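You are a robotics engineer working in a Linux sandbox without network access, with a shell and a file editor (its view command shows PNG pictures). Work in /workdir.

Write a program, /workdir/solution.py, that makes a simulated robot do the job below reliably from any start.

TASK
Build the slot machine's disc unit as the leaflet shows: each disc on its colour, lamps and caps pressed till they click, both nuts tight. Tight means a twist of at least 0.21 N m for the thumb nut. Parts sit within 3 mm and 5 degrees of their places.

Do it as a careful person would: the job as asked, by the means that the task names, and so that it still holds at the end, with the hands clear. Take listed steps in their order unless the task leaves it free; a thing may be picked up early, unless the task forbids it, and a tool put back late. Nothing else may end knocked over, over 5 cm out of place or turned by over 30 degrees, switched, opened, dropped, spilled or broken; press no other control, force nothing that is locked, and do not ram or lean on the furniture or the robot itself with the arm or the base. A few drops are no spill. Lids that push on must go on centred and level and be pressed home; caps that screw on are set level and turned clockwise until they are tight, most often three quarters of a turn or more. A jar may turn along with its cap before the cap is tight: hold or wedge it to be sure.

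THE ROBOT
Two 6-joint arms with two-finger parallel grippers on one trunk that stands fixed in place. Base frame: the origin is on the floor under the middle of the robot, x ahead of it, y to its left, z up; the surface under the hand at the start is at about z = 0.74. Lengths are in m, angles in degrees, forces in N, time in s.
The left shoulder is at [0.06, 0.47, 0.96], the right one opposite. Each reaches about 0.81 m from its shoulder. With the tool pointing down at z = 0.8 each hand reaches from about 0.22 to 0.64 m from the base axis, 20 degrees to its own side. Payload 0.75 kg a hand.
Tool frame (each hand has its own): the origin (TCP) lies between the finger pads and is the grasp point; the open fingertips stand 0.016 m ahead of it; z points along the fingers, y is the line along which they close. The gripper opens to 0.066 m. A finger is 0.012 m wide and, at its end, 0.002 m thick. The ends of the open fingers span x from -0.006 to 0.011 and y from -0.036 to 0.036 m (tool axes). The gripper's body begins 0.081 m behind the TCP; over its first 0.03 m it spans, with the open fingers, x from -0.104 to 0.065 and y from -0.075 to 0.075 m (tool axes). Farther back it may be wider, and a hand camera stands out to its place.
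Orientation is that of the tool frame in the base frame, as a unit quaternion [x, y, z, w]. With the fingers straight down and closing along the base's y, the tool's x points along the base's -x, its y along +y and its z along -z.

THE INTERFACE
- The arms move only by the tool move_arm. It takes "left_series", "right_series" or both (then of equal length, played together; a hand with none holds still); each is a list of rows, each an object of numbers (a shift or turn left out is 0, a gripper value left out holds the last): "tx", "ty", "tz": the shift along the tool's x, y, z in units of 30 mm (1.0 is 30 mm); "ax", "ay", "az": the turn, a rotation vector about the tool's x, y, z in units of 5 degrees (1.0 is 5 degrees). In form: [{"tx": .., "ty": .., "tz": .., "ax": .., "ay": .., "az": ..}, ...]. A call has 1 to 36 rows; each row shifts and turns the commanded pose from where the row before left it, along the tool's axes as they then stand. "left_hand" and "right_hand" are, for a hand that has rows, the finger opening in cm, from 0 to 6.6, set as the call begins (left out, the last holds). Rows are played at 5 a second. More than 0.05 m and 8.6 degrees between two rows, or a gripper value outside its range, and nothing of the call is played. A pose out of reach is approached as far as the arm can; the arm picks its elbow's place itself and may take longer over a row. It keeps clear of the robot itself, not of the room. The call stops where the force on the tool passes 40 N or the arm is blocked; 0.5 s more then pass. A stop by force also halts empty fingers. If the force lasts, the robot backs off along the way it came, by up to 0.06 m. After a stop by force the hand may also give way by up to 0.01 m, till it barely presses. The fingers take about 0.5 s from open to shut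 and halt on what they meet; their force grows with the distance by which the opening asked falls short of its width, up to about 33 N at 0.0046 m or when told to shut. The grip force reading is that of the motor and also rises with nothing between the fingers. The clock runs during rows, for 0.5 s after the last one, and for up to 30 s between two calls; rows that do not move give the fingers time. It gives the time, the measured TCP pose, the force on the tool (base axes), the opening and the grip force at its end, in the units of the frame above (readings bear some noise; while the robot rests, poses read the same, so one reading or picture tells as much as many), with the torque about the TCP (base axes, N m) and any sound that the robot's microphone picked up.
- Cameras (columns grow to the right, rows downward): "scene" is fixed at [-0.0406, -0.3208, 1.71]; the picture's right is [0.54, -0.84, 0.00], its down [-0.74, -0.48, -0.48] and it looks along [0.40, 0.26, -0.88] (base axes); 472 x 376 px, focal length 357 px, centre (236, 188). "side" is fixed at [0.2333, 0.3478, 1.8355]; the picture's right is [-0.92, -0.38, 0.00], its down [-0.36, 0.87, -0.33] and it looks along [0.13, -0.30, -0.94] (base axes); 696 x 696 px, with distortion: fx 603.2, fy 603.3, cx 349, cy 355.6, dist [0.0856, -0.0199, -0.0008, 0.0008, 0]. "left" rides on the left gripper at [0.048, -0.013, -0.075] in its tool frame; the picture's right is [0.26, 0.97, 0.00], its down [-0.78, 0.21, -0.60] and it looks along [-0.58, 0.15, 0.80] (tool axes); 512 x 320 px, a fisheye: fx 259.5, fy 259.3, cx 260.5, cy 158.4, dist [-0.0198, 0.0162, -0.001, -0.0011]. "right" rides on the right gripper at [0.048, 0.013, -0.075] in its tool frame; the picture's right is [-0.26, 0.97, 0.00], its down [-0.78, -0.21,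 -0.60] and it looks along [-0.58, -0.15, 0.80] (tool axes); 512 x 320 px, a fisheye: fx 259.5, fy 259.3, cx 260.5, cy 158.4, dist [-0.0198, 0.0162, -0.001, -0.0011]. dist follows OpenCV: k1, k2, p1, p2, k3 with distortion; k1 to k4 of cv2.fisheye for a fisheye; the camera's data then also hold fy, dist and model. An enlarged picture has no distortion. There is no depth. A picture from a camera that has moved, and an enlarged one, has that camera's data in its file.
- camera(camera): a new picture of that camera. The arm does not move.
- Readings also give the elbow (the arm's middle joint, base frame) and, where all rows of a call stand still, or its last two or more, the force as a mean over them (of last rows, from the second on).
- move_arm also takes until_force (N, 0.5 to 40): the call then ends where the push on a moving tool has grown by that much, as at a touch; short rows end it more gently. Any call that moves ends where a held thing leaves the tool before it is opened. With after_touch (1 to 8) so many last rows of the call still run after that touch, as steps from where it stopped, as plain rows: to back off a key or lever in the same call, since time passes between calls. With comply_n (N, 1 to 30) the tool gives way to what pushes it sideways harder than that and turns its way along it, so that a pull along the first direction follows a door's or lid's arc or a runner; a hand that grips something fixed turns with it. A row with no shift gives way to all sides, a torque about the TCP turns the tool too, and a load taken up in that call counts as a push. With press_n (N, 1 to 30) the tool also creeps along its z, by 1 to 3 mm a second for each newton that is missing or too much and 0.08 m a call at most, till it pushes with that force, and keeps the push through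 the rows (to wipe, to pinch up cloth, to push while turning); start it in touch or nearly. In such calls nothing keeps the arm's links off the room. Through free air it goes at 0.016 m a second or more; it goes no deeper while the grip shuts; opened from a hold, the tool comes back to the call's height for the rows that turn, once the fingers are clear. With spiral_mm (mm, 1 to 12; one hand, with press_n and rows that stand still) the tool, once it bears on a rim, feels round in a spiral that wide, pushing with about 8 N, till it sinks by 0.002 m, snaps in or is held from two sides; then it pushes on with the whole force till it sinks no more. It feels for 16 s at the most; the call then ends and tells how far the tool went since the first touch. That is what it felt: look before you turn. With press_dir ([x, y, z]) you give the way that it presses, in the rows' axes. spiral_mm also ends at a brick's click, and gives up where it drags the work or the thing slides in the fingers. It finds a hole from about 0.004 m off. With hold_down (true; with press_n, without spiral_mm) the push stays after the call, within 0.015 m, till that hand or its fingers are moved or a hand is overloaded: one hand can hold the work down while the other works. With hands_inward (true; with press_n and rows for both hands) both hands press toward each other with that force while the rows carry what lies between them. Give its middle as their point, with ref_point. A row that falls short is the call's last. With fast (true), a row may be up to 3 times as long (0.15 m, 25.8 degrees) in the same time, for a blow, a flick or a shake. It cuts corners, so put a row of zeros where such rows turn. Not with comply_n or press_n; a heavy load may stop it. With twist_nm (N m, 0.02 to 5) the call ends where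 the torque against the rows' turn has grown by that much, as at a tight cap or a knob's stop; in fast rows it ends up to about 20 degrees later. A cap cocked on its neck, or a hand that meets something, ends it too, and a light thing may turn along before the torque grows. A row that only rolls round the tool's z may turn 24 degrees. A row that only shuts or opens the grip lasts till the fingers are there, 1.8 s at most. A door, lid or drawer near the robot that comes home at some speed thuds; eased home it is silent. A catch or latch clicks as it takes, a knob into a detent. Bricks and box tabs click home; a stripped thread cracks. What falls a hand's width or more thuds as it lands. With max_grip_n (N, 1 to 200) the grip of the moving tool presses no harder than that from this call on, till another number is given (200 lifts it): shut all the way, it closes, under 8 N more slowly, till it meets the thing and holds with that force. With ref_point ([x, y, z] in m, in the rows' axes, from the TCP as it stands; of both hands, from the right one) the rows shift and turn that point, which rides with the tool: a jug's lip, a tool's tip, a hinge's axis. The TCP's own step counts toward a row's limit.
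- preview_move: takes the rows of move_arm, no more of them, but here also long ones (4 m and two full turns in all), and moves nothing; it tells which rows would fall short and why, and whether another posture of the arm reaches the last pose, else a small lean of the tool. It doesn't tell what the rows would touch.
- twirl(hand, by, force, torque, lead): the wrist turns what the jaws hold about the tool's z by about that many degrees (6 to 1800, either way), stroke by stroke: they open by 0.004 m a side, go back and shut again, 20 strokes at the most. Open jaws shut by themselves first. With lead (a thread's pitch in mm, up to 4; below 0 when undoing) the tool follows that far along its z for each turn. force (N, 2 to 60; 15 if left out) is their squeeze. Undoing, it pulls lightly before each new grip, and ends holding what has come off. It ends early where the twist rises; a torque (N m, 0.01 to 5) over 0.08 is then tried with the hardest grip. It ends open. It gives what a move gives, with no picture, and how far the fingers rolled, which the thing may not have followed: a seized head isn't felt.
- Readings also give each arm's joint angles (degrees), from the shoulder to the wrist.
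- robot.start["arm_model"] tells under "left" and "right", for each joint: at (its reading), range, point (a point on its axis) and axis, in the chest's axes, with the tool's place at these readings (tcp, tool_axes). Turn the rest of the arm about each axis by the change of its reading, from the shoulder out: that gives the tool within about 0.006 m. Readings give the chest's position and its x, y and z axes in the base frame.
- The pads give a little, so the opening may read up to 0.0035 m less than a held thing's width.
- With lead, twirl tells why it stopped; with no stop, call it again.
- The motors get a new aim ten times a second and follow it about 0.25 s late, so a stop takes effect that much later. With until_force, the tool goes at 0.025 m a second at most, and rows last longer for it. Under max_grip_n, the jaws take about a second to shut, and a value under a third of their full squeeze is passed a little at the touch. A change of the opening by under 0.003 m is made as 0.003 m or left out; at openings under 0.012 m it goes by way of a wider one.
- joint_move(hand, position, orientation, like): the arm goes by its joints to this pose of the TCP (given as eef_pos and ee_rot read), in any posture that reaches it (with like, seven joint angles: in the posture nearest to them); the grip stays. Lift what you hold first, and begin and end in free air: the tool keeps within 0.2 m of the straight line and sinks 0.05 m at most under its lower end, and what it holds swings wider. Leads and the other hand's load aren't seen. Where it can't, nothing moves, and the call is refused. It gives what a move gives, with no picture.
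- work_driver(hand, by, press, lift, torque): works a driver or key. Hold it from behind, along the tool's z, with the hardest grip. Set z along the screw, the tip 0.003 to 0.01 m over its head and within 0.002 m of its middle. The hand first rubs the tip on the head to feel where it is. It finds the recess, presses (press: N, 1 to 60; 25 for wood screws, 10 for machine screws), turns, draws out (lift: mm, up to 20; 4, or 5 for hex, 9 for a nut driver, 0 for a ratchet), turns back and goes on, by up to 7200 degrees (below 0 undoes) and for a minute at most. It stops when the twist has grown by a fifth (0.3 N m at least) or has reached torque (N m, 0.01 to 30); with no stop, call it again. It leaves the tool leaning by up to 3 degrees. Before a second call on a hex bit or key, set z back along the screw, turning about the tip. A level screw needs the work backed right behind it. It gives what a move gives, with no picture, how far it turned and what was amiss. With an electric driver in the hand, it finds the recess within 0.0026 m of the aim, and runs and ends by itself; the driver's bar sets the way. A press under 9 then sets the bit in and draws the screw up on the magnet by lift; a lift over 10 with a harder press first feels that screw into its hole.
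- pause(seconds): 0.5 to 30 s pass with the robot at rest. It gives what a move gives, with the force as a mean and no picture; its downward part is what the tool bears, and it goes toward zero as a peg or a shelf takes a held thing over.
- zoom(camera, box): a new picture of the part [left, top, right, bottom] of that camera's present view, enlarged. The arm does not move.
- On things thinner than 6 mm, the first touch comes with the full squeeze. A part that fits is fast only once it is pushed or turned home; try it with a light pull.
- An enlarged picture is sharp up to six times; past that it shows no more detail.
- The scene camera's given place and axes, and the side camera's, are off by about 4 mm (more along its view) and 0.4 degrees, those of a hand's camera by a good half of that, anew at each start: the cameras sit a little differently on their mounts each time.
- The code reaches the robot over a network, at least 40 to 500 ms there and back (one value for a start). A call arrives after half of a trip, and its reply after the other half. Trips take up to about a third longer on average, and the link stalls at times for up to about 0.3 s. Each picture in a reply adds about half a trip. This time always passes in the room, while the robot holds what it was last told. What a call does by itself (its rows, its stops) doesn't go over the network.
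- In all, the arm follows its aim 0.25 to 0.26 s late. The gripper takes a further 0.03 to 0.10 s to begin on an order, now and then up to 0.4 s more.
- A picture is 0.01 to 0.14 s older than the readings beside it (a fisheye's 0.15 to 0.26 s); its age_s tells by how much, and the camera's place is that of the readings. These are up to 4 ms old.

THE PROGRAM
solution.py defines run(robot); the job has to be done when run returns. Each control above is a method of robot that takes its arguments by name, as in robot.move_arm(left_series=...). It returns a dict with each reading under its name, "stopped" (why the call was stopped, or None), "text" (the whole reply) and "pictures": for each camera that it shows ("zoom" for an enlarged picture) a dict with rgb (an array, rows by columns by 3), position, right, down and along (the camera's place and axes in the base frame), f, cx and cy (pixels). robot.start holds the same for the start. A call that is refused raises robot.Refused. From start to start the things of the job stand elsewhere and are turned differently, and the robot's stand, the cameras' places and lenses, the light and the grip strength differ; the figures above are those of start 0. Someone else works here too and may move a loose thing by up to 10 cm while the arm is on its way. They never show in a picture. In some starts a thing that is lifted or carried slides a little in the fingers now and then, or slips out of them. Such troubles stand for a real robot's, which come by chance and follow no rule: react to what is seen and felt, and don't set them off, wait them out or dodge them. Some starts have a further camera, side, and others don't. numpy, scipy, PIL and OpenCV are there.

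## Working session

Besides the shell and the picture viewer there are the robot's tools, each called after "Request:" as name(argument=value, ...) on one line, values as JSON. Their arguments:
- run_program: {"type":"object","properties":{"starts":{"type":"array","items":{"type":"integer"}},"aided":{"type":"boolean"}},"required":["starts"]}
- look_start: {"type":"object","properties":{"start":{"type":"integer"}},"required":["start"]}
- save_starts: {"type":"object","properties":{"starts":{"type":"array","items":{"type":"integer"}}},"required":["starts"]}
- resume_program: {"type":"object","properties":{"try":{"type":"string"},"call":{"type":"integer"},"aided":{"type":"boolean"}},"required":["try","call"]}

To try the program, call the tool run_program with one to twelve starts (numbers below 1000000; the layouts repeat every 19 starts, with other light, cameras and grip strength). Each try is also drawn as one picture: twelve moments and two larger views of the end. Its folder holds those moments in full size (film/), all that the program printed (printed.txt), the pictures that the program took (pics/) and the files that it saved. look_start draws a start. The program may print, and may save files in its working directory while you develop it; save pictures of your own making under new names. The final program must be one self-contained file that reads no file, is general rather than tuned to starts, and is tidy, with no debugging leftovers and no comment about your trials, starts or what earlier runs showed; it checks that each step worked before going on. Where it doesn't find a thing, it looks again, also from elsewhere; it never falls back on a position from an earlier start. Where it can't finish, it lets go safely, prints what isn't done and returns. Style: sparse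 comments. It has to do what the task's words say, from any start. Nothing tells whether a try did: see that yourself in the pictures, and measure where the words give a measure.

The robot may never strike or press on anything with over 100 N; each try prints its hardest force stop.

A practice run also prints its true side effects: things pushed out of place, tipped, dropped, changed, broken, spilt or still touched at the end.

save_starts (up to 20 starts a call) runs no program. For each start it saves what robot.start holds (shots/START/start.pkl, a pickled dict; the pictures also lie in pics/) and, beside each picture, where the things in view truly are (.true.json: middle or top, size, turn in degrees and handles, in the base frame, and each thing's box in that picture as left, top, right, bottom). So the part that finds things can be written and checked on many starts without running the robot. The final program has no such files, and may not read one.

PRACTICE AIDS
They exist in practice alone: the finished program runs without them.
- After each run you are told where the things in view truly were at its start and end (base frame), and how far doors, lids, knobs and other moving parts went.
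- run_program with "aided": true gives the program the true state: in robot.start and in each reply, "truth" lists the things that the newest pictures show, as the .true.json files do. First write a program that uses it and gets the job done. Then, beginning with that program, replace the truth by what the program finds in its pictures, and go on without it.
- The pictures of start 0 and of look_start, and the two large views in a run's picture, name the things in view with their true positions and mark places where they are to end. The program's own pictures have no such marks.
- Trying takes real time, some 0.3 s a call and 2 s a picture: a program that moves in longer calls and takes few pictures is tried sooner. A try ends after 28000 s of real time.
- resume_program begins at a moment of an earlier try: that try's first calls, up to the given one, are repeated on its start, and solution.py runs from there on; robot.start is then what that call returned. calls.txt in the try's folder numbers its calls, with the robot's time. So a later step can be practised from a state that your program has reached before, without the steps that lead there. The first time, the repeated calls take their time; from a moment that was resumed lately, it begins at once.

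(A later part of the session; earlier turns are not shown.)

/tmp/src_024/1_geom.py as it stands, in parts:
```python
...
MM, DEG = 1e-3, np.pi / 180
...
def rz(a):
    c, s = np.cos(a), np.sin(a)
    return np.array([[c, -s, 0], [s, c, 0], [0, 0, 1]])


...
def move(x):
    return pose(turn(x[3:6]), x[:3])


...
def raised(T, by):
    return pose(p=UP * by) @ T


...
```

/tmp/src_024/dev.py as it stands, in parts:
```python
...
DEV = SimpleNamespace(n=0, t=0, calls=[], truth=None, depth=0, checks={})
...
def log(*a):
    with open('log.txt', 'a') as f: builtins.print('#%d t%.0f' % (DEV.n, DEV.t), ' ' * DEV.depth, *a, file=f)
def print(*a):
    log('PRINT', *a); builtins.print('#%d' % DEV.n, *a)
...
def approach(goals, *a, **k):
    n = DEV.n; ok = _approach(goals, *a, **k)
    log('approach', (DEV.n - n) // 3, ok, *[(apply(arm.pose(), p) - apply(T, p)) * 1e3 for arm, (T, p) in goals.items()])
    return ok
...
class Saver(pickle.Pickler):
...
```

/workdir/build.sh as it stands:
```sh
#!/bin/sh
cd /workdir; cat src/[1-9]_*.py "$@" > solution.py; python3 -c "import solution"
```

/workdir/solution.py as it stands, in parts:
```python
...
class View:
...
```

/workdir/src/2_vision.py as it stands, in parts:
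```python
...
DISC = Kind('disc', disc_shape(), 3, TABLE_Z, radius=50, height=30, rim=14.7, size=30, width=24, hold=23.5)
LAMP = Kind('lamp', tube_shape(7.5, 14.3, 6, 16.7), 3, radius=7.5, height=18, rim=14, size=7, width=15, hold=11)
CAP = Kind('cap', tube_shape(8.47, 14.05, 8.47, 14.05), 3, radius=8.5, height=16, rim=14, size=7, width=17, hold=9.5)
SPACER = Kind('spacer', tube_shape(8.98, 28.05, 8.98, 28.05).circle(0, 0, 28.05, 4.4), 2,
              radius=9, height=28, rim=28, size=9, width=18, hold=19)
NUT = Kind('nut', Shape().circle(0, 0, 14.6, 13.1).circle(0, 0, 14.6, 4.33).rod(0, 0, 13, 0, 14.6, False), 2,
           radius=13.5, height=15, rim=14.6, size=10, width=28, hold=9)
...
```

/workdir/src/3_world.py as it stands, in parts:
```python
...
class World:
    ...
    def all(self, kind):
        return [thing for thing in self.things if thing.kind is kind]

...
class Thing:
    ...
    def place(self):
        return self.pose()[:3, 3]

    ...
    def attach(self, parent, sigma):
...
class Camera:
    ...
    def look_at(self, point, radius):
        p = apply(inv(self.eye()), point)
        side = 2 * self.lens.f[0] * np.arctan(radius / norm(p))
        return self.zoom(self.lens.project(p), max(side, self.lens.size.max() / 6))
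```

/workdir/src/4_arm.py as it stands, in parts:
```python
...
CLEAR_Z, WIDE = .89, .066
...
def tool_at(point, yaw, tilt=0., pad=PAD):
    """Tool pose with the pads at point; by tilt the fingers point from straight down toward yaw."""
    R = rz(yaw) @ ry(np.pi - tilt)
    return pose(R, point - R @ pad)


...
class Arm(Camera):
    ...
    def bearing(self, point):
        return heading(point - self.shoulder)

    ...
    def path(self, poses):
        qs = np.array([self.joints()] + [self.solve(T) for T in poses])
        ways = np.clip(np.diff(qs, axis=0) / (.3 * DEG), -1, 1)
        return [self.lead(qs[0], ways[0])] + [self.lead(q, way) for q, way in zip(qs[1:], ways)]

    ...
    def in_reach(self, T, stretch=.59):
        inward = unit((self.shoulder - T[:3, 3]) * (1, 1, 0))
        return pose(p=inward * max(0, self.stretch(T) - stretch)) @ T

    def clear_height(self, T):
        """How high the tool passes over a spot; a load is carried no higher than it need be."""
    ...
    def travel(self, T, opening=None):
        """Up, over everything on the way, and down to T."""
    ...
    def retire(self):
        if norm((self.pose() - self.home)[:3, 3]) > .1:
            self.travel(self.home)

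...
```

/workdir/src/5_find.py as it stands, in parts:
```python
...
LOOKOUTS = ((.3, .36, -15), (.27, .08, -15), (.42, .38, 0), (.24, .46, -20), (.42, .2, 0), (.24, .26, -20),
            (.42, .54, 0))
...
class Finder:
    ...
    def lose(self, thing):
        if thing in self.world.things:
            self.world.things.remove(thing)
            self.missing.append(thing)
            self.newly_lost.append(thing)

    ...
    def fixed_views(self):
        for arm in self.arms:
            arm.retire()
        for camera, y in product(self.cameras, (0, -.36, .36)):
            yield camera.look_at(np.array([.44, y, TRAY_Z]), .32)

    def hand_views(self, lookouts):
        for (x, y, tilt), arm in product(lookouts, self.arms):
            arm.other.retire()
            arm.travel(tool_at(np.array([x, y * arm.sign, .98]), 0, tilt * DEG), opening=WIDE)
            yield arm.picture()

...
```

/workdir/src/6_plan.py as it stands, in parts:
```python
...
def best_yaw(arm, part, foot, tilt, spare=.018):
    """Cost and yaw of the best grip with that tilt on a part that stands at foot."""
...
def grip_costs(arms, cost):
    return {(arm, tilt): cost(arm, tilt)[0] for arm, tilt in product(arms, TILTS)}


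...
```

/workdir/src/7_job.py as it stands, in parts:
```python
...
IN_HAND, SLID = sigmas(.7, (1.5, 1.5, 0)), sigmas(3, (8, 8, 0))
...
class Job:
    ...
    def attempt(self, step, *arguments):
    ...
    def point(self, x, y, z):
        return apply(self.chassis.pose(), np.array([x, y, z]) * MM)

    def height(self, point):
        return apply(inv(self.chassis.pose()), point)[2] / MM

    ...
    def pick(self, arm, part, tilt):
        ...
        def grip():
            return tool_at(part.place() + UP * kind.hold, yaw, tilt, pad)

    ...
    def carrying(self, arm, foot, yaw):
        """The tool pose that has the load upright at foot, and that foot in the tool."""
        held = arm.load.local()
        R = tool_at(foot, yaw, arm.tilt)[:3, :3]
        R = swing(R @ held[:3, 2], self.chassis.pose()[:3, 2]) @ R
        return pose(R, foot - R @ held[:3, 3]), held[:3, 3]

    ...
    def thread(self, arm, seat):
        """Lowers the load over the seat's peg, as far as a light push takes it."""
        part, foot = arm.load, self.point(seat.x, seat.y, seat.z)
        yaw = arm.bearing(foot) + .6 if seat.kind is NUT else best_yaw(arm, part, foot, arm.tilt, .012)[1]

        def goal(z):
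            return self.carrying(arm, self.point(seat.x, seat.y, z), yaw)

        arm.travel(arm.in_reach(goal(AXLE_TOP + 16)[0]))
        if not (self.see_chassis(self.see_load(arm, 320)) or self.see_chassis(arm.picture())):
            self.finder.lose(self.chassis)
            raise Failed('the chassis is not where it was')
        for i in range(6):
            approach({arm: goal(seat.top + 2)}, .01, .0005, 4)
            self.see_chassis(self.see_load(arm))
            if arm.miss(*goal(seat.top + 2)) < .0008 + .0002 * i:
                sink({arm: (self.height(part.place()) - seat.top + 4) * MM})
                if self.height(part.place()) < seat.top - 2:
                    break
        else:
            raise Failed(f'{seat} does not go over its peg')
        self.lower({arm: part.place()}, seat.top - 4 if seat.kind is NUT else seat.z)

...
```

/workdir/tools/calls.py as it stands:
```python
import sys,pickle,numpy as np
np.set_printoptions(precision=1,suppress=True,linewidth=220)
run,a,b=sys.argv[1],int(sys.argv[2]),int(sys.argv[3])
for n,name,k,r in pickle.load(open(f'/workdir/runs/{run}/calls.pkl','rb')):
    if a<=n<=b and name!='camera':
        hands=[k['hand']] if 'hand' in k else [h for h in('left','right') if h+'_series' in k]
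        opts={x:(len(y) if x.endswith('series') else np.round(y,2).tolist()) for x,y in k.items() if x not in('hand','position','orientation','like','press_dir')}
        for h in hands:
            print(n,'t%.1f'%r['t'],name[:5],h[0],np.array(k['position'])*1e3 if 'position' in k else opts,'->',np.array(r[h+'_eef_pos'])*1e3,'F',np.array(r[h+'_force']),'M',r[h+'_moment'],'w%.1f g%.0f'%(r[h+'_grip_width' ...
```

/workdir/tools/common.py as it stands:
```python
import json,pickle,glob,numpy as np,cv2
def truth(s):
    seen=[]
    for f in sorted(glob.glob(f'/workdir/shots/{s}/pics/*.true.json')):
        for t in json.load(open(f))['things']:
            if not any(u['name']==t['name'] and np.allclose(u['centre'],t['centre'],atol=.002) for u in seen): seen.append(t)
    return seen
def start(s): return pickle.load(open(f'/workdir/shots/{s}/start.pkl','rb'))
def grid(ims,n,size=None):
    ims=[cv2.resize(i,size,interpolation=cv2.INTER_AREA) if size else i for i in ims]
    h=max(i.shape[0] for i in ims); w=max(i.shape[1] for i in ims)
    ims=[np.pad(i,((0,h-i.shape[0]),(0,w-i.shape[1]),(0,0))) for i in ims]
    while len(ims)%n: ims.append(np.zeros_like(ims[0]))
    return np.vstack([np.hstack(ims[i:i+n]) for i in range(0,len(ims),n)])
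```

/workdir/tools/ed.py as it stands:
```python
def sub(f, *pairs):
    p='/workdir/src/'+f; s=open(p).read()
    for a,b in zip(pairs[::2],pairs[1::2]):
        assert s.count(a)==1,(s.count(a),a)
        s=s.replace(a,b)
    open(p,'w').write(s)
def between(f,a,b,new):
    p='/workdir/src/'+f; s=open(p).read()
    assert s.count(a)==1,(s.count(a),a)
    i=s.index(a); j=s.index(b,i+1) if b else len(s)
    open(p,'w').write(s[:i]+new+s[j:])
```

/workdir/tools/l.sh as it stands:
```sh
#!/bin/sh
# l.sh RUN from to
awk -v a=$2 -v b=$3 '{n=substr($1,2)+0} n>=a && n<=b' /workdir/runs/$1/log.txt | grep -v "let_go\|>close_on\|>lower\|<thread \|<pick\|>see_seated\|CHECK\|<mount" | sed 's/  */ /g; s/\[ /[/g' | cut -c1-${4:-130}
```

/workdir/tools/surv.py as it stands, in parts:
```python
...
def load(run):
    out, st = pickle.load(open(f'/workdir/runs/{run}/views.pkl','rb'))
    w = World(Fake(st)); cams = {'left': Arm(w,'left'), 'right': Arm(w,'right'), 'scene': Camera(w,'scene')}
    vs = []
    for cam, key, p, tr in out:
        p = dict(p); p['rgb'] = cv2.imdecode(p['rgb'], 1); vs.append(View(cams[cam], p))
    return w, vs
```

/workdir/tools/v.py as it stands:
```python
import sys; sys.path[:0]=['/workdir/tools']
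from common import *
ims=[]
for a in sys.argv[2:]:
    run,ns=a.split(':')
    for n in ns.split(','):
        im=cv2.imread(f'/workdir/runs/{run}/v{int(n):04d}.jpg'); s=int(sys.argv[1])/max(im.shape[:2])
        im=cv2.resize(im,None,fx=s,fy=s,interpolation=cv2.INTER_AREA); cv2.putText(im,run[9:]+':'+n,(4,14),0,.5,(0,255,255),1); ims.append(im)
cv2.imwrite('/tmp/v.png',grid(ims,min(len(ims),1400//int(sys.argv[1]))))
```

```bash
cd /workdir && sh tools/l.sh 027_start210 75 166 100 | grep "pick\|approach\|Trouble" | tail -9; sh tools/l.sh 027_start220 75 172 100 | grep "pick\|approach\|Trouble" | tail -9; python3 tools/calls.py 027_start220 130 156 | cut -c1-95 | awk 'NR%1==0' | head -27; python3 - <<'EOF'
import json
t=json.load(open('/workdir/shots/0/pics/'+sorted(f for f in __import__('os').listdir('/workdir/shots/0/pics') if 'true' in f)[-1]))
t=t['things'] if isinstance(t,dict) else t
print([x for x in t if x['name']=='thumb nut'][0])
EOF
```

```text
#109 t151 >pick right lamp 0.611
#118 t167 approach 2 True [-0. -0.1 -0.6]
#131 t186 approach 2 True [-0.2 0.1 0.4]
#141 t196 approach 3 True [0.2 0.2 0.2]
#146 t200 approach 1 True [0.4 0.2 -0.1]
#154 t208 approach 2 True [-0. -0.2 0.4]
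#159 t212 approach 1 True [0.1 -0.1 -0.1]
#164 t217 approach 1 True [-0.1 0. 0.4]
#166 t218 PRINT Trouble: the lamp at +0 mm along the chassis does not go over its peg
#114 t138 >pick right lamp 0.349
#120 t150 approach 1 True [-0.8 0. 0.1]
#133 t168 approach 2 True [0.5 0.1 0.1]
#147 t179 approach 4 False [1.2 0.3 -0.2]
#152 t183 approach 1 True [0.4 0.1 0.2]
#157 t187 approach 1 True [-0.4 0. -0.2]
#162 t190 approach 1 True [-0.1 0.2 0.5]
#170 t197 approach 2 True [0. 0.5 -0. ]
#172 t198 PRINT Trouble: the lamp at +0 mm along the chassis does not go over its peg
130 t164.9 joint r [466.1  11.8 817.3] -> [465.9   8.7 810.6] F [0.  1.2 2.5] M [-0.09, -0.02, 
131 t165.8 joint r [484.2  11.1 862. ] -> [475.9   5.3 829.4] F [ 0.2  0.2 -3.7] M [0.03, 0.05,
132 t166.6 joint r [465.6  11.5 826.4] -> [466.3   7.8 820.1] F [1.6 0.  2.1] M [-0.12, -0.01, 
133 t167.5 joint r [465.7  11.6 816.4] -> [465.7   8.5 809.4] F [1.  0.8 1.7] M [-0.1, -0.02, 0
135 t168.6 joint r [465.8  11.6 810. ] -> [465.8   8.5 806.6] F [-0.2 -0.9  6.6] M [-0.19, 0.06
136 t169.5 joint r [484.3  11.5 861.7] -> [476.6   5.6 828.6] F [-1.9  0.4 -2.8] M [0.07, 0.02,
137 t170.4 joint r [465.7  11.8 826.1] -> [465.7   9.7 819.6] F [0.5 0.6 2.1] M [-0.01, -0.08, 
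138 t171.2 joint r [465.8  11.9 816. ] -> [464.    9.5 809.2] F [1.  0.8 1.1] M [-0.09, 0.03, 0
139 t172.1 joint r [485.4  10.8 861.6] -> [477.6   4.8 828.4] F [ 0.2  0.6 -3.7] M [0.1, 0.07, 
140 t173.0 joint r [466.8  11.2 825.9] -> [466.9   8.2 819.3] F [1.  1.9 2.8] M [-0.11, -0.06, 
141 t173.9 joint r [466.9  11.3 815.9] -> [466.2   8.2 808.9] F [1.2 2.  2. ] M [-0.08, -0.02, 
142 t174.8 joint r [485.1  11.1 861.6] -> [477.1   5.1 828.7] F [ 0.   0.4 -3.5] M [0.1, 0.03, 
143 t175.6 joint r [466.5  11.5 826. ] -> [466.5   8.3 818.8] F [1.  0.3 2.2] M [-0.13, -0.02, 
144 t176.5 joint r [466.6  11.6 816. ] -> [465.7   7.  808. ] F [ 0.6 -1.8  2.5] M [-0.01, 0.1,
145 t177.4 joint r [485.   11.7 862. ] -> [476.6   6.1 828.9] F [ 0.6 -0.6 -4. ] M [0.1, 0.03, 
146 t178.2 joint r [466.4  12.1 826.4] -> [467.1   8.9 820. ] F [1.  0.9 2.8] M [-0.09, -0.02, 
147 t179.1 joint r [466.5  12.2 816.4] -> [466.6   8.9 808.8] F [0.7 1.6 1.3] M [-0.15, 0.01, 0
149 t180.2 joint r [466.6  12.3 810.3] -> [466.2   9.1 806.9] F [-2.1 -2.3  6.6] M [-0.19, 0.07
150 t181.2 joint r [484.6  11.2 862. ] -> [479.1   8.6 835.4] F [ 7.3  8.6 -2.1] M [0.02, 0.08,
151 t182.0 joint r [466.   11.3 826.3] -> [466.3   7.9 819.5] F [0.6 1.6 2.8] M [-0.11, -0.06, 
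152 t182.9 joint r [466.1  11.4 816.3] -> [465.7   8.1 809. ] F [1.4 1.  2.7] M [-0.11, -0.07, 
154 t184.0 joint r [466.1  11.5 810. ] -> [465.9   8.5 807.2] F [-0.8 -0.9  6.3] M [-0.23, 0.13
155 t184.9 joint r [484.2  11.2 861.8] -> [476.2   4.8 828.9] F [-0.3  0.  -2.7] M [0.1, 0.04, 
156 t185.8 joint r [465.6  11.2 826.1] -> [465.8   8.6 819.7] F [0.9 0.3 2.7] M [-0.02, -0.11, 
{'name': 'thumb nut', 'centre': [0.279, -0.261, 0.751], 'size': [0.028, 0.028, 0.015], 'yaw': -114.0, 'tilt': 0, 'foot_top_z': [0.744, 0.759], 'box': [440, 253, 454, 267]}
```

```bash
cd /workdir && sh tools/l.sh 027_start220 125 172 120 | grep -v approach | head -22; sh tools/l.sh 027_start210 124 166 120 | grep -v approach | head -16; python3 tools/v.py 340 027_start220:134,153 027_start210:142,160
```

```text
#125 t158 >thread right the lamp at +0 
#127 t162 fit lamp 1.00 n49 s0.6 [-0.2 0.6 0.1 0.1 0.1 0. ] err [0.1 -1.9 0.3] z 0.847 tilt 0.4/0
#127 t162 fit chassis 0.92 n323 s1.0 [-0.1 -0. 0. 0. -0.1 -0. ] err [0.7 -2.3 0.1] z 0.781 tilt 0.1/0
#134 t168 fit lamp 0.97 n65 s0.7 [-0.6 0.1 -0. 0.2 0.1 0. ] err [-0.6 -2.3 -0.1] z 0.793 tilt 0.1/0
#134 t168 fit chassis 0.85 n149 s2.3 [-0.2 -0.1 -0.6 -0. 0. -0. ] err [0.6 -2. -0.5] z 0.781 tilt 0.1/0
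#148 t179 fit lamp 0.89 n58 s1.8 [-0.4 0.2 0.3 -0.8 2.4 0. ] err [-0.7 -2.8 0.8] z 0.792 tilt 2.0/2
#148 t179 fit chassis 0.84 n155 s1.4 [-0.1 -0. -0.3 -0. 0. 0. ] err [0.6 -2.1 -0.3] z 0.781 tilt 0.1/0
#153 t183 fit lamp 0.98 n64 s0.4 [-0. -0.2 0.2 -0. 0.2 -0. ] err [-0.2 -2.2 1.1] z 0.792 tilt 0.2/0
#153 t183 fit chassis 0.85 n163 s0.8 [0.1 0.1 0.1 0. 0. 0. ] err [0.6 -2.3 0.2] z 0.781 tilt 0.1/0
#158 t187 fit lamp 0.95 n63 s0.5 [-0.2 -0.1 -0.2 -0.1 0.4 -0. ] err [-0.1 -2.4 0.3] z 0.792 tilt 0.4/0
#158 t187 fit chassis 0.88 n160 s2.4 [0.1 -0. -0.5 -0.1 -0. 0. ] err [0.6 -2.4 -0.5] z 0.781 tilt 0.1/0
#163 t190 fit lamp 0.97 n61 s0.5 [-0.2 -0.2 -0. -0.3 0.6 -0. ] err [-0.7 -2.4 0.2] z 0.793 tilt 0.4/0
#163 t190 fit chassis 0.92 n175 s0.7 [0.1 0.2 -0. -0. 0. -0. ] err [0.8 -2.6 -0. ] z 0.781 tilt 0.1/0
#171 t197 fit lamp 0.92 n60 s1.0 [-0.3 -0.1 0.3 -0.5 1.4 -0. ] err [-0.5 -2.1 1. ] z 0.792 tilt 1.4/1
#171 t197 fit chassis 0.90 n169 s0.9 [-0.3 0. 0.1 -0. 0. 0. ] err [0.8 -2.3 0.1] z 0.781 tilt 0.2/0
#172 t198 PRINT Trouble: the lamp at +0 mm along the chassis does not go over its peg
#125 t179 fit lamp 0.94 n45 s1.7 [1.8 -0.6 -0.4 0.5 1.8 -0. ] err [6.1 1.7 -0.6] z 0.851 tilt 1.3/1
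#125 t179 fit chassis 0.96 n442 s0.4 [0.1 -0.1 0.1 -0. 0. -0. ] err [5.7 0.5 0.2] z 0.781 tilt 0.1/0
#132 t186 fit lamp 1.00 n70 s2.1 [-0.1 0.6 1.1 -0.5 -2.2 0. ] err [4.5 0. 0.3] z 0.794 tilt 2.2/2
#132 t186 fit chassis 0.81 n192 s0.8 [0. 0.2 0.1 -0. 0. -0. ] err [5.9 0.5 0.1] z 0.781 tilt 0.1/0
#142 t196 fit lamp 0.96 n68 s0.9 [-0.5 -0. -0.4 -0.1 0.1 -0. ] err [4.5 0.5 -0.4] z 0.793 tilt 0.4/0
#142 t196 fit chassis 0.81 n158 s1.2 [0. -0.2 -0. -0.1 0. 0.1] err [5.8 0.5 0. ] z 0.781 tilt 0.0/0
#147 t200 fit lamp 0.97 n67 s0.2 [-0.1 0.1 -0.1 0. 0.2 0. ] err [4.8 -0.1 -0.3] z 0.793 tilt 0.1/0
#147 t200 fit chassis 0.83 n175 s1.3 [-0.1 0. -0.1 -0.1 0. 0. ] err [5.9 0.5 -0. ] z 0.781 tilt 0.0/0
#155 t208 fit lamp 0.97 n69 s1.1 [-0.5 -0.6 0.3 0.1 0. -0. ] err [5. -0.3 0.5] z 0.793 tilt 0.2/0
#155 t208 fit chassis 0.83 n171 s1.2 [0.3 0.1 0.1 -0. 0. 0. ] err [6.1 0.1 0.2] z 0.781 tilt 0.1/0
#160 t212 fit lamp 0.97 n68 s0.6 [0.3 0.1 -0.4 -0.2 -0. 0. ] err [5. -0.5 -0.6] z 0.793 tilt 0.3/0
#160 t212 fit chassis 0.89 n177 s1.7 [-0.2 -0.1 -0.1 -0.1 0. -0. ] err [6. 0.3 -0.1] z 0.781 tilt 0.1/0
#165 t217 fit lamp 0.94 n66 s0.8 [0.1 0.1 0.6 0.1 0.1 0. ] err [5.7 -0.4 -0.2] z 0.794 tilt 0.1/0
#165 t217 fit chassis 0.88 n194 s1.3 [-0.1 0.1 0.1 -0. 0. -0. ] err [6.2 0.3 0.2] z 0.781 tilt 0.1/0
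#166 t218 PRINT Trouble: the lamp at +0 mm along the chassis does not go over its peg
```

View /tmp/v.png

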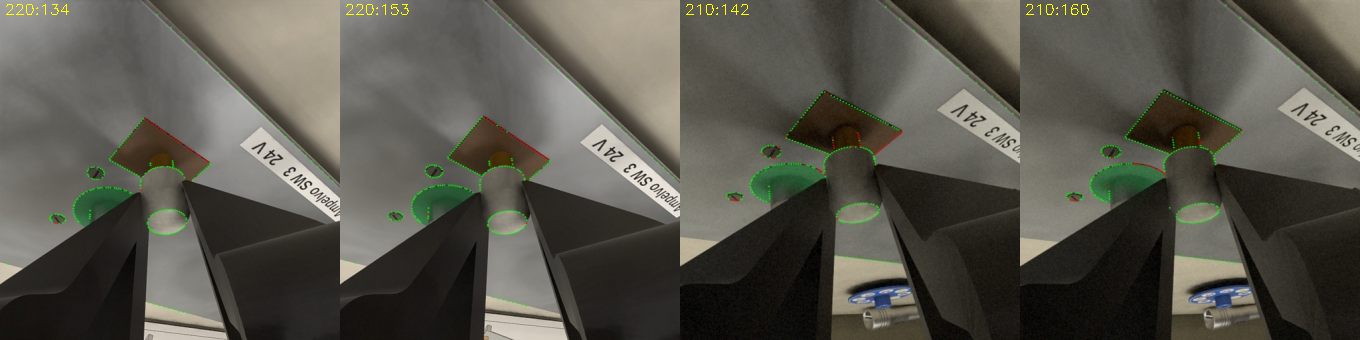

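```bash
cd /workdir && cat > tools/bias.py <<'EOF'
import re,sys,glob,numpy as np,collections
np.set_printoptions(precision=2,suppress=True)
D=collections.defaultdict(list)
for f in sum([glob.glob(f'/workdir/runs/{r}_start*/log.txt') for r in sys.argv[1:]],[]):
    cur=None
    for l in open(f):
        m=re.search(r'>thread (\w+) the (\w+) at ([-+]\d+)',l)
        if m: cur=m.groups(); rel=[]; part=None; na=0
        if not cur: continue
        na+=' approach ' in l
        m=re.search(r'fit (?:\w+ )?(\w+) ([\d.]+) n(\d+).*err \[(.*?)\]',l)
        if m and na:
            e=np.array(m[4].split(),float)
            if m[1]==cur[1] and part is None: part=e
            elif m[1]=='chassis' and part is not None:
                if int(m[3])>50: rel.append(part-e)
                part=np.nan*e
        if ' approach ' in l: part=None
        if '<thread' in l or 'Trouble' in l:
            rel=[r for r in rel if np.isfinite(r).all()]
            if rel: D[cur[1],cur[0],cur[2]=='+0'].append(np.r_[np.mean(rel,0),na])
            cur=None
for k in sorted(D): a=np.array(D[k]); print(k,len(a),a.mean(0),a.std(0))
EOF
python3 tools/bias.py 024 027; python3 - <<'EOF'
import cv2,glob,json
fs=sorted(glob.glob('/workdir/runs/027_start220/pics/*'))
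print(len(fs),fs[:4],fs[60:64])
EOF
```

```text
('cap', 'right', False) 9 [-0.29  0.1  -0.34  1.56] [0.96 0.46 0.24 0.68]
('cap', 'right', True) 4 [-0.29 -0.41 -0.04  2.  ] [0.54 0.52 0.45 1.  ]
('disc', 'left', False) 36 [-0.23 -0.05  0.11  1.28] [0.63 0.59 0.58 0.61]
('disc', 'left', True) 18 [-0.32 -0.16  0.36  1.28] [0.26 0.47 0.59 0.65]
('disc', 'right', False) 5 [-0.53 -0.04  0.17  1.2 ] [0.6  0.21 0.39 0.4 ]
('lamp', 'left', False) 13 [-0.65 -0.08  0.64  1.38] [0.39 0.33 0.69 0.62]
('lamp', 'left', True) 2 [ 0.03 -0.   -0.47  2.  ] [1.03 0.1  0.47 1.  ]
('lamp', 'right', False) 34 [-0.51 -0.15  0.54  1.85] [0.66 0.53 0.61 0.97]
('lamp', 'right', True) 23 [-0.51 -0.27  0.43  2.3 ] [0.59 0.33 0.53 1.63]
('nut', 'left', False) 7 [-0.34  0.57  0.27  1.14] [0.58 0.36 0.36 0.35]
('nut', 'right', False) 21 [-0.52  0.05  0.07  1.05] [0.87 0.41 1.07 0.21]
('spacer', 'left', False) 19 [-0.12  0.23  0.47  1.11] [0.66 0.4  0.61 0.31]
('spacer', 'right', False) 25 [-0.56 -0.16  0.39  1.24] [0.85 0.46 0.58 0.43]
340 ['/workdir/runs/027_start220/pics/000_left.json', '/workdir/runs/027_start220/pics/000_left.png', '/workdir/runs/027_start220/pics/000_right.json', '/workdir/runs/027_start220/pics/000_right.png'] ['/workdir/runs/027_start220/pics/047_zoom.json', '/workdir/runs/027_start220/pics/047_zoom.png', '/workdir/runs/027_start220/pics/048_zoom.json', '/workdir/runs/027_start220/pics/048_zoom.png']
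```

```bash
cd /workdir && python3 - <<'EOF'
import cv2,numpy as np,glob
ims=[]
for run,n in (('027_start220',153),('027_start210',142),('027_start210',160)):
    a=cv2.imread(f'runs/{run}/v{n:04d}.jpg')[130:370,120:340]
    ims.append(cv2.resize(a,None,fx=2.1,fy=2.1,interpolation=cv2.INTER_CUBIC))
cv2.imwrite('/tmp/v.png',(255*(np.hstack(ims)/255.)**.75).astype(np.uint8))
EOF
```

```text
(no output)
```

View /tmp/v.png

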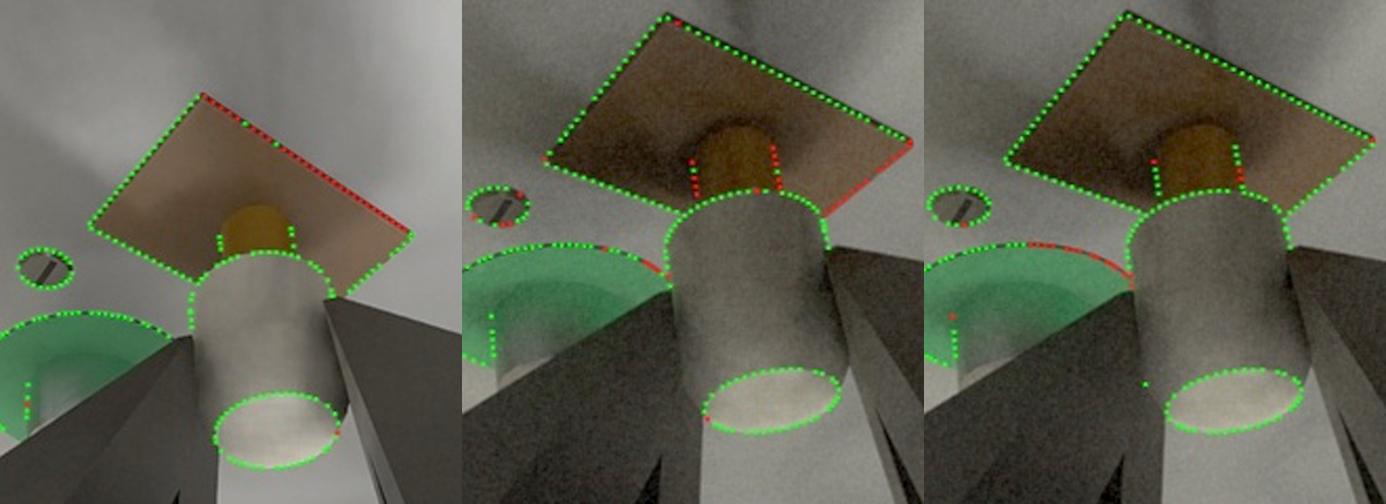

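```bash
cd /workdir && cat > /tmp/e1.py <<'EOF'
import sys; sys.path.insert(0,'/workdir/tools')
from ed import *
sub('7_job.py', """        def goal(z):
            return self.carrying(arm, self.point(seat.x, seat.y, z), yaw)
""", """        # The camera is least sure along its line of sight, so each blocked try moves the aim that way.
        aside = [rz(yaw)[:, 0] * by * MM for by in (-.2, -.8, .4, -1.3, .9, -.5, .1, -1, .6)]

        def goal(z):
            return self.carrying(arm, self.point(seat.x, seat.y, z) + aside[0], yaw)
""", """        for i in range(6):
            approach({arm: goal(seat.top + 2)}, .01, .0005, 4)""", """        for i in range(8):
            approach({arm: goal(seat.top + 2)}, .01, .0005, 4)""", """                if self.height(part.place()) < seat.top - 2:
                    break
""", """                if self.height(part.place()) < seat.top - 2:
                    break
                aside.pop(0)
""", "[1]\n\n        # The camera is least", "[1]\n        # The camera is least")
EOF
python3 /tmp/e1.py && cat > /tmp/x.py <<'EOF'

def _run(robot):
    job = Job(robot); w = job.world
    job.attempt(job.survey)
    rng = np.random.default_rng(int(abs(robot.start['pictures']['scene']['position'][0]) * 1e6))
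    for part in w.all(DISC)[:1] + w.all(NUT) + w.all(SPACER) + w.all(CAP) + w.all(LAMP):
        try:
            costs = grip_costs(job.arms, lambda arm, tilt: best_yaw(arm, part, part.place(), tilt))
            arm, tilt = min(costs, key=costs.get)
            job.pick(arm, part, tilt)
            here = part.place(); there = job.point(rng.choice([-110, 0, 110]), -31, 0)
            spot = here + (there - here) * rng.uniform(.2, .8)
            T = arm.in_reach(tool_at(spot, arm.bearing(spot), tilt), .57)
            T = arm.in_reach(raised(T, arm.clear_height(T) + .005 - T[2, 3]), .57) @ move(np.r_[0, 0, 0, rng.uniform(-.3, .3, 2), 0])
            arm.travel(T); arm.grip(.05); arm.load = None; part.attach(None, IN_HAND); job.finder.lose(part)
            log('DROP', part, part.place() * 1e3)
        except job.troubles as e:
            print('Trouble', e); job.finder.lose(part)
            for arm in job.arms: arm.load = None
    shots = []
    def keep(tag, view, truth=None):
        d = dict(vars(view)); d.pop('image'); d['camera'] = view.camera.name; d['rgb'] = cv2.imencode('.png', view.rgb)[1].ravel()
        shots.append((tag, d, {k: v for k, v in w.reading.items() if k not in ('pictures', 'truth')}, truth or DEV.truth))
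    seen = {}
    for tag, views in (('far', job.finder.fixed_views()), ('near', job.finder.hand_views(LOOKOUTS[:5]))):
        for view in views:
            keep(tag, view)
            for t in DEV.truth['things'] if isinstance(DEV.truth, dict) else DEV.truth: seen[t['name'], *np.round(t['centre'], 2)] = t
    for t in seen.values():
        if t['name'] in ('lamp', 'hub cap', 'spacer', 'thumb nut', 'fruit disc'):
            log('LIES', t['name'], t['centre'], t['tilt'], t['yaw'])
            p = np.array(t['centre'])
            if p[2] < .73 or p[0] < .2 or t['name'] == 'fruit disc' and not t['tilt']: continue
            arm = min(job.arms, key=lambda arm: norm(p - arm.shoulder))
            with suppress(*job.troubles):
                arm.other.retire()
                for z, spin in ((.96, 0), (.86, .7)):
                    arm.travel(arm.in_reach(tool_at(np.r_[p[:2], z], arm.bearing(p) + spin, 0), .57), opening=WIDE)
                    keep('close', arm.look_at(p, .075 if t['name'] == 'fruit disc' else .035), t)
    b = io.BytesIO(); Saver(b).dump(job); DEV.checks[0] = (DEV.n, zlib.compress(b.getvalue())); log('CHECK seat 0 call', DEV.n)
    pickle.dump(shots, open('shots.pkl', 'wb'))
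EOF
./build.sh src/dev.py /tmp/x.py; cp /tmp/x.py tools/x_drop.py
```

```text
(no output)
```

Request:
run_program(starts=[232,234,237,238,244,245], aided=true)

```text
start 232: the program ran to its end; ended at 470 s after 286 calls; force stops 0; side effects: none; picture: runs/028_start232/film.png
truly, at the start (base frame, m): disc chassis middle [0.495, -0.019, 0.781], turned -96.0 degrees; fruit disc middle [0.425, 0.4, 0.755], turned -100.0 degrees; fruit disc middle [0.373, 0.257, 0.755], turned -66.0 degrees; fruit disc middle [0.616, 0.385, 0.755], turned -153.0 degrees; window bar middle [0.3, -0.04, 0.757], turned -101.0 degrees; spacer middle [0.406, -0.341, 0.758], turned -107.0 degrees; spacer middle [0.375, -0.441, 0.758], turned -107.0 degrees; lamp middle [0.501, -0.371, 0.753], turned -107.0 degrees; hub cap middle [0.453, -0.356, 0.752], turned -107.0 degrees; lamp middle [0.486, -0.421, 0.753], turned -107.0 degrees; hub cap middle [0.438, -0.406, 0.752], turned -107.0 degrees; lamp middle [0.47, -0.471, 0.753], turned -107.0 degrees; hub cap middle [0.422, -0.456, 0.752], turned -107.0 degrees; thumb nut middle [0.358, -0.326, 0.751], turned -107.0 degrees; thumb nut middle [0.327, -0.426, 0.751], turned -107.0 degrees; wooden rest middle [0.3, -0.04, 0.747], turned -101.0 degrees
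truly, at the end (base frame, m): disc chassis middle [0.495, -0.019, 0.781], turned -96.0 degrees; fruit disc middle [0.446, 0.269, 0.756], turned -116.0 degrees; fruit disc middle [0.372, 0.257, 0.755], turned -66.0 degrees; fruit disc middle [0.616, 0.385, 0.755], turned -153.0 degrees; window bar middle [0.3, -0.04, 0.757], turned -101.0 degrees; spacer middle [0.366, -0.273, 0.748], turned 87.0 degrees; spacer middle [0.351, -0.25, 0.748], turned 81.0 degrees; lamp middle [0.434, -0.378, 0.753], turned -95.0 degrees; hub cap middle [0.45, -0.176, 0.781], turned -87.0 degrees; lamp middle [0.57, -0.256, 0.747], turned 66.0 degrees; hub cap middle [0.457, -0.224, 0.762], turned -80.0 degrees; lamp middle [0.339, -0.311, 0.751], turned -171.0 degrees; hub cap middle [0.457, -0.104, 0.782], turned -67.0 degrees; thumb nut middle [0.427, -0.27, 0.747], turned 178.0 degrees; thumb nut middle [0.449, -0.24, 0.747], turned 116.0 degrees; parts tray middle [0.414, -0.399, 0.746], turned -107.0 degrees
#194 Trouble the lamp is not where it was

start 234: the program ran to its end; ended at 404 s after 260 calls; force stops 0; side effects: none; picture: runs/028_start234/film.png
truly, at the start (base frame, m): disc chassis middle [0.472, -0.058, 0.781], turned -83.0 degrees; fruit disc middle [0.248, 0.373, 0.755], turned -151.0 degrees; fruit disc middle [0.267, 0.222, 0.755], turned -55.0 degrees; fruit disc middle [0.545, 0.363, 0.755], turned -132.0 degrees; window bar middle [0.311, -0.106, 0.757], turned -77.0 degrees; spacer middle [0.5, -0.361, 0.758], turned -90.0 degrees; spacer middle [0.5, -0.465, 0.758], turned -90.0 degrees; lamp middle [0.6, -0.361, 0.753], turned -90.0 degrees; hub cap middle [0.55, -0.361, 0.752], turned -90.0 degrees; lamp middle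 [0.6, -0.413, 0.753], turned -90.0 degrees; hub cap middle [0.55, -0.413, 0.752], turned -90.0 degrees; lamp middle [0.6, -0.465, 0.753], turned -90.0 degrees; hub cap middle [0.55, -0.465, 0.752], turned -90.0 degrees; thumb nut middle [0.45, -0.361, 0.751], turned -90.0 degrees; thumb nut middle [0.45, -0.465, 0.751], turned -90.0 degrees; wooden rest middle [0.311, -0.106, 0.747], turned -77.0 degrees
truly, at the end (base frame, m): disc chassis middle [0.472, -0.058, 0.781], turned -83.0 degrees; fruit disc middle [0.248, 0.373, 0.755], turned -151.0 degrees; fruit disc middle [0.267, 0.222, 0.755], turned -55.0 degrees; fruit disc middle [0.501, 0.114, 0.788], turned -158.0 degrees; window bar middle [0.311, -0.106, 0.757], turned -77.0 degrees; spacer middle [0.469, -0.16, 0.781], turned -177.0 degrees; spacer middle [0.473, -0.404, 0.752], turned -28.0 degrees; lamp middle [0.542, -0.26, 0.747], turned -140.0 degrees; hub cap middle [0.581, -0.279, 0.748], turned -111.0 degrees; lamp middle [0.605, -0.421, 0.753], turned -92.0 degrees; hub cap middle [0.498, -0.211, 0.781], turned 124.0 degrees; lamp middle [0.533, -0.224, 0.747], turned -136.0 degrees; hub cap middle [0.595, -0.408, 0.752], turned 176.0 degrees; thumb nut middle [0.447, -0.197, 0.78], turned -67.0 degrees; thumb nut middle [0.431, -0.425, 0.751], turned 34.0 degrees; parts tray middle [0.524, -0.414, 0.746], turned -90.0 degrees
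#178 Trouble something is in the way of the right hand

start 237: the program ran to its end; ended at 409 s after 270 calls; force stops 0; side effects: none; picture: runs/028_start237/film.png
truly, at the start (base frame, m): disc chassis middle [0.474, 0.023, 0.781], turned -98.0 degrees; fruit disc middle [0.3, 0.458, 0.755], turned 107.0 degrees; fruit disc middle [0.374, 0.312, 0.755], turned 93.0 degrees; fruit disc middle [0.615, 0.343, 0.755], turned -134.0 degrees; window bar middle [0.298, 0.037, 0.757], turned -96.0 degrees; spacer middle [0.441, -0.28, 0.758], turned -93.0 degrees; spacer middle [0.435, -0.384, 0.758], turned -93.0 degrees; lamp middle [0.541, -0.286, 0.753], turned -93.0 degrees; hub cap middle [0.491, -0.283, 0.752], turned -93.0 degrees; lamp middle [0.538, -0.338, 0.753], turned -93.0 degrees; hub cap middle [0.488, -0.335, 0.752], turned -93.0 degrees; lamp middle [0.535, -0.39, 0.753], turned -93.0 degrees; hub cap middle [0.485, -0.387, 0.752], turned -93.0 degrees; thumb nut middle [0.391, -0.278, 0.751], turned -93.0 degrees; thumb nut middle [0.385, -0.381, 0.751], turned -93.0 degrees; wooden rest middle [0.298, 0.037, 0.747], turned -96.0 degrees
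truly, at the end (base frame, m): disc chassis middle [0.474, 0.023, 0.781], turned -98.0 degrees; fruit disc middle [0.3, 0.458, 0.755], turned 107.0 degrees; fruit disc middle [0.374, 0.312, 0.755], turned 93.0 degrees; fruit disc middle [0.515, 0.204, 0.799], turned -147.0 degrees; window bar middle [0.298, 0.037, 0.757], turned -96.0 degrees; spacer middle [0.558, -0.278, 0.752], turned -144.0 degrees; spacer middle [0.582, -0.153, 0.748], turned 64.0 degrees; lamp middle [0.587, -0.199, 0.747], turned 18.0 degrees; hub cap middle [0.447, -0.095, 0.781], turned -87.0 degrees; lamp middle [0.647, -0.244, 0.747], turned -106.0 degrees; hub cap middle [0.474, -0.223, 0.748], turned -9.0 degrees; lamp middle [0.501, -0.102, 0.78], turned 177.0 degrees; hub cap middle [0.514, -0.278, 0.752], turned -75.0 degrees; thumb nut middle [0.395, -0.12, 0.78], turned -22.0 degrees; thumb nut middle [0.409, -0.053, 0.78], turned -54.0 degrees; wooden rest middle [0.298, 0.037, 0.747], turned -96.0 degrees

start 238: the program ran to its end; ended at 436 s after 264 calls; force stops 0; side effects: none; picture: runs/028_start238/film.png
truly, at the start (base frame, m): disc chassis middle [0.413, -0.095, 0.781], turned -96.0 degrees; fruit disc middle [0.338, 0.408, 0.755], turned -156.0 degrees; fruit disc middle [0.354, 0.267, 0.755], turned -92.0 degrees; fruit disc middle [0.611, 0.157, 0.755], turned -110.0 degrees; window bar middle [0.254, -0.072, 0.757], turned -92.0 degrees; spacer middle [0.344, -0.368, 0.758], turned -103.0 degrees; spacer middle [0.32, -0.47, 0.758], turned -103.0 degrees; lamp middle [0.441, -0.391, 0.753], turned -103.0 degrees; hub cap middle [0.393, -0.38, 0.752], turned -103.0 degrees; lamp middle [0.43, -0.442, 0.753], turned -103.0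 degrees; hub cap middle [0.381, -0.43, 0.752], turned -103.0 degrees; lamp middle [0.418, -0.492, 0.753], turned -103.0 degrees; hub cap middle [0.369, -0.481, 0.752], turned -103.0 degrees; thumb nut middle [0.295, -0.357, 0.751], turned -103.0 degrees; thumb nut middle [0.272, -0.458, 0.751], turned -103.0 degrees; wooden rest middle [0.254, -0.072, 0.747], turned -92.0 degrees
truly, at the end (base frame, m): disc chassis middle [0.413, -0.095, 0.781], turned -96.0 degrees; fruit disc middle [0.341, 0.143, 0.76], turned -164.0 degrees; fruit disc middle [0.354, 0.267, 0.755], turned -92.0 degrees; fruit disc middle [0.611, 0.157, 0.755], turned -110.0 degrees; window bar middle [0.254, -0.072, 0.757], turned -92.0 degrees; spacer middle [0.408, -0.158, 0.781], turned -71.0 degrees; spacer middle [0.315, -0.352, 0.752], turned 159.0 degrees; lamp middle [0.373, -0.151, 0.78], turned -178.0 degrees; hub cap middle [0.382, -0.232, 0.781], turned -171.0 degrees; lamp middle [0.385, -0.318, 0.749], turned -38.0 degrees; hub cap middle [0.394, -0.143, 0.781], turned -71.0 degrees; lamp middle [0.427, -0.333, 0.748], turned 16.0 degrees; hub cap middle [0.337, -0.36, 0.752], turned 98.0 degrees; thumb nut middle [0.35, -0.156, 0.78], turned -79.0 degrees; thumb nut middle [0.312, -0.302, 0.747], turned -144.0 degrees; parts tray middle [0.356, -0.426, 0.746], turned -103.0 degrees

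start 244: the program ran to its end; ended at 351 s after 257 calls; force stops 0; side effects: none; picture: runs/028_start244/film.png
truly, at the start (base frame, m): disc chassis middle [0.465, 0.082, 0.781], turned -90.0 degrees; fruit disc middle [0.346, 0.513, 0.755], turned -114.0 degrees; fruit disc middle [0.383, 0.371, 0.755], turned -37.0 degrees; fruit disc middle [0.602, 0.443, 0.755], turned 76.0 degrees; window bar middle [0.315, 0.078, 0.757], turned -92.0 degrees; spacer middle [0.41, -0.214, 0.758], turned -109.0 degrees; spacer middle [0.377, -0.313, 0.758], turned -109.0 degrees; lamp middle [0.505, -0.246, 0.753], turned -109.0 degrees; hub cap middle [0.457, -0.23, 0.752], turned -109.0 degrees; lamp middle [0.488, -0.295, 0.753], turned -109.0 degrees; hub cap middle [0.441, -0.28, 0.752], turned -109.0 degrees; lamp middle [0.472, -0.345, 0.753], turned -109.0 degrees; hub cap middle [0.424, -0.329, 0.752], turned -109.0 degrees; thumb nut middle [0.363, -0.198, 0.751], turned -109.0 degrees; thumb nut middle [0.33, -0.297, 0.751], turned -109.0 degrees; wooden rest middle [0.315, 0.078, 0.747], turned -92.0 degrees
truly, at the end (base frame, m): 
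#60 Trouble the blue disc is not where it was

start 245: the program ran to its end; ended at 430 s after 281 calls; force stops 0; side effects: none; picture: runs/028_start245/film.png
truly, at the start (base frame, m): disc chassis middle [0.424, 0.022, 0.781], turned -100.0 degrees; fruit disc middle [0.37, 0.465, 0.755], turned 151.0 degrees; fruit disc middle [0.34, 0.318, 0.755], turned 108.0 degrees; fruit disc middle [0.529, 0.387, 0.755], turned 113.0 degrees; window bar middle [0.243, 0.04, 0.757], turned -90.0 degrees; spacer middle [0.349, -0.272, 0.758], turned -102.0 degrees; spacer middle [0.327, -0.374, 0.758], turned -102.0 degrees; lamp middle [0.447, -0.293, 0.753], turned -102.0 degrees; hub cap middle [0.398, -0.282, 0.752], turned -102.0 degrees; lamp middle [0.436, -0.344, 0.753], turned -102.0 degrees; hub cap middle [0.387, -0.333, 0.752], turned -102.0 degrees; lamp middle [0.425, -0.395, 0.753], turned -102.0 degrees; hub cap middle [0.376, -0.384, 0.752], turned -102.0 degrees; thumb nut middle [0.3, -0.262, 0.751], turned -102.0 degrees; thumb nut middle [0.278, -0.363, 0.751], turned -102.0 degrees; wooden rest middle [0.243, 0.04, 0.747], turned -90.0 degrees
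truly, at the end (base frame, m): disc chassis middle [0.424, 0.022, 0.781], turned -100.0 degrees; fruit disc middle [0.37, 0.465, 0.755], turned 151.0 degrees; fruit disc middle [0.34, 0.318, 0.755], turned 108.0 degrees; fruit disc middle [0.479, 0.174, 0.788], turned 108.0 degrees; window bar middle [0.243, 0.04, 0.757], turned -90.0 degrees; spacer middle [0.387, -0.021, 0.781], turned -166.0 degrees; spacer middle [0.35, -0.088, 0.781], turned -172.0 degrees; lamp middle [0.455, -0.225, 0.747], turned 109.0 degrees; hub cap middle [0.477, -0.212, 0.748], turned 26.0 degrees; lamp middle [0.406, -0.154, 0.78], turned -54.0 degrees; hub cap middle [0.441, -0.192, 0.748], turned -94.0 degrees; lamp middle [0.437, -0.213, 0.747], turned 12.0 degrees; hub cap middle [0.39, -0.077, 0.781], turned -174.0 degrees; thumb nut middle [0.365, -0.221, 0.751], turned -172.0 degrees; thumb nut middle [0.319, -0.017, 0.747], turned -140.0 degrees; wooden rest middle [0.243, 0.04, 0.747], turned -90.0 degrees
```

```bash
cd /workdir && for r in runs/028_start*; do grep LIES $r/log.txt | sed 's/.*LIES//; s/hub //; s/thumb //; s/fruit //; s/\[.*, .*, 0\.\([0-9]*\)\]/\1/' | awk '{printf "%s:%s/%s ", substr($1,1,1), $2, $3}'; echo; done; cat > tools/shots.py <<'EOF'
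import sys,pickle,io,zlib,os; sys.path[:0]=['/workdir/tools','/workdir']; os.chdir('/tmp')
from common import grid
import solution as S
from solution import *
class Fake:
    class Refused(Exception): pass
class L(Loader):
    def find_class(s,m,n): return getattr(S,n) if hasattr(S,n) and isinstance(getattr(S,n),type) and 'numpy' not in m else super().find_class(m,n)
def load(run):
    DEV.robot=Fake()
    job=L(io.BytesIO(zlib.decompress(pickle.load(open(f'/workdir/runs/{run}/checks.pkl','rb'))[0][1]))).load()
    cams={c.name:c for c in job.finder.cameras+list(job.arms)}; out=[]
    for tag,d,reading,truth in pickle.load(open(f'/workdir/runs/{run}/shots.pkl','rb')):
        v=View.__new__(View); vars(v).update(d); v.camera=cams[d['camera']]; v.rgb=cv2.imdecode(d['rgb'],1); v.image=cv2.GaussianBlur(v.rgb.astype(np.float32),(0,0),.7)
        v.tag,v.reading,v.truth=tag,reading,truth; out.append(v)
    return job,out
RUNS=['028_start%d'%s for s in (232,234,237,238,244,245)]
EOF
python3 - <<'EOF'
import sys; sys.path.insert(0,'/workdir/tools')
from shots import *
ims=[]
for r in RUNS[:4]:
    job,vs=load(r)
    for v in [v for v in vs if v.tag=='close'][1::2]:
        im=cv2.resize(v.rgb[...,::-1],(150,150),interpolation=cv2.INTER_AREA); cv2.putText(im,'%s %d'%(v.truth['name'].split()[-1],v.truth['tilt']),(2,10),0,.35,(0,255,255),1); ims.append(im)
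cv2.imwrite('/tmp/v.png',grid(ims,9))
EOF
```

```text
d:756/3 d:755/1 d:755/0 s:748/90 s:748/90 l:753/0 c:781/0 l:747/90 c:762/20 l:751/90 c:782/5 n:747/0 n:747/0 
d:755/0 d:755/0 d:788/0 s:781/90 s:752/90 l:747/90 c:748/88 l:753/0 c:781/86 l:747/90 c:752/180 n:78/0 n:751/180 
d:755/0 d:755/0 d:799/28 s:752/90 s:748/90 l:747/90 c:781/0 l:747/90 c:748/88 l:78/90 c:752/90 n:78/180 n:78/0 
d:76/21 d:755/0 d:755/0 s:781/90 s:752/90 l:78/90 c:781/88 l:749/180 c:781/0 l:748/96 c:752/90 n:78/0 n:747/0 
d:755/0 d:755/0 d:755/0 s:758/0 s:758/0 l:753/0 c:752/0 l:753/0 c:752/0 l:753/0 c:752/0 n:854/17 n:751/0 
d:755/0 d:755/0 d:788/0 s:781/90 s:781/90 l:747/90 c:748/88 l:78/91 c:748/90 l:747/90 c:781/87 n:751/38 n:747/180 Traceback (most recent call last):
  File "<stdin>", line 5, in <module>
  File "/workdir/tools/shots.py", line 11, in load
    job=L(io.BytesIO(zlib.decompress(pickle.load(open(f'/workdir/runs/{run}/checks.pkl','rb'))[0][1]))).load()
  File "/workdir/tools/shots.py", line 8, in find_class
    def find_class(s,m,n): return getattr(S,n) if hasattr(S,n) and isinstance(getattr(S,n),type) and 'numpy' not in m else super().find_class(m,n)
                                                                                                                           ~~~~~~~~~~~~~~~~~~^^^^^
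AttributeError: Can't get attribute 'Refused' on <module '__main__' from '<stdin>'>
```

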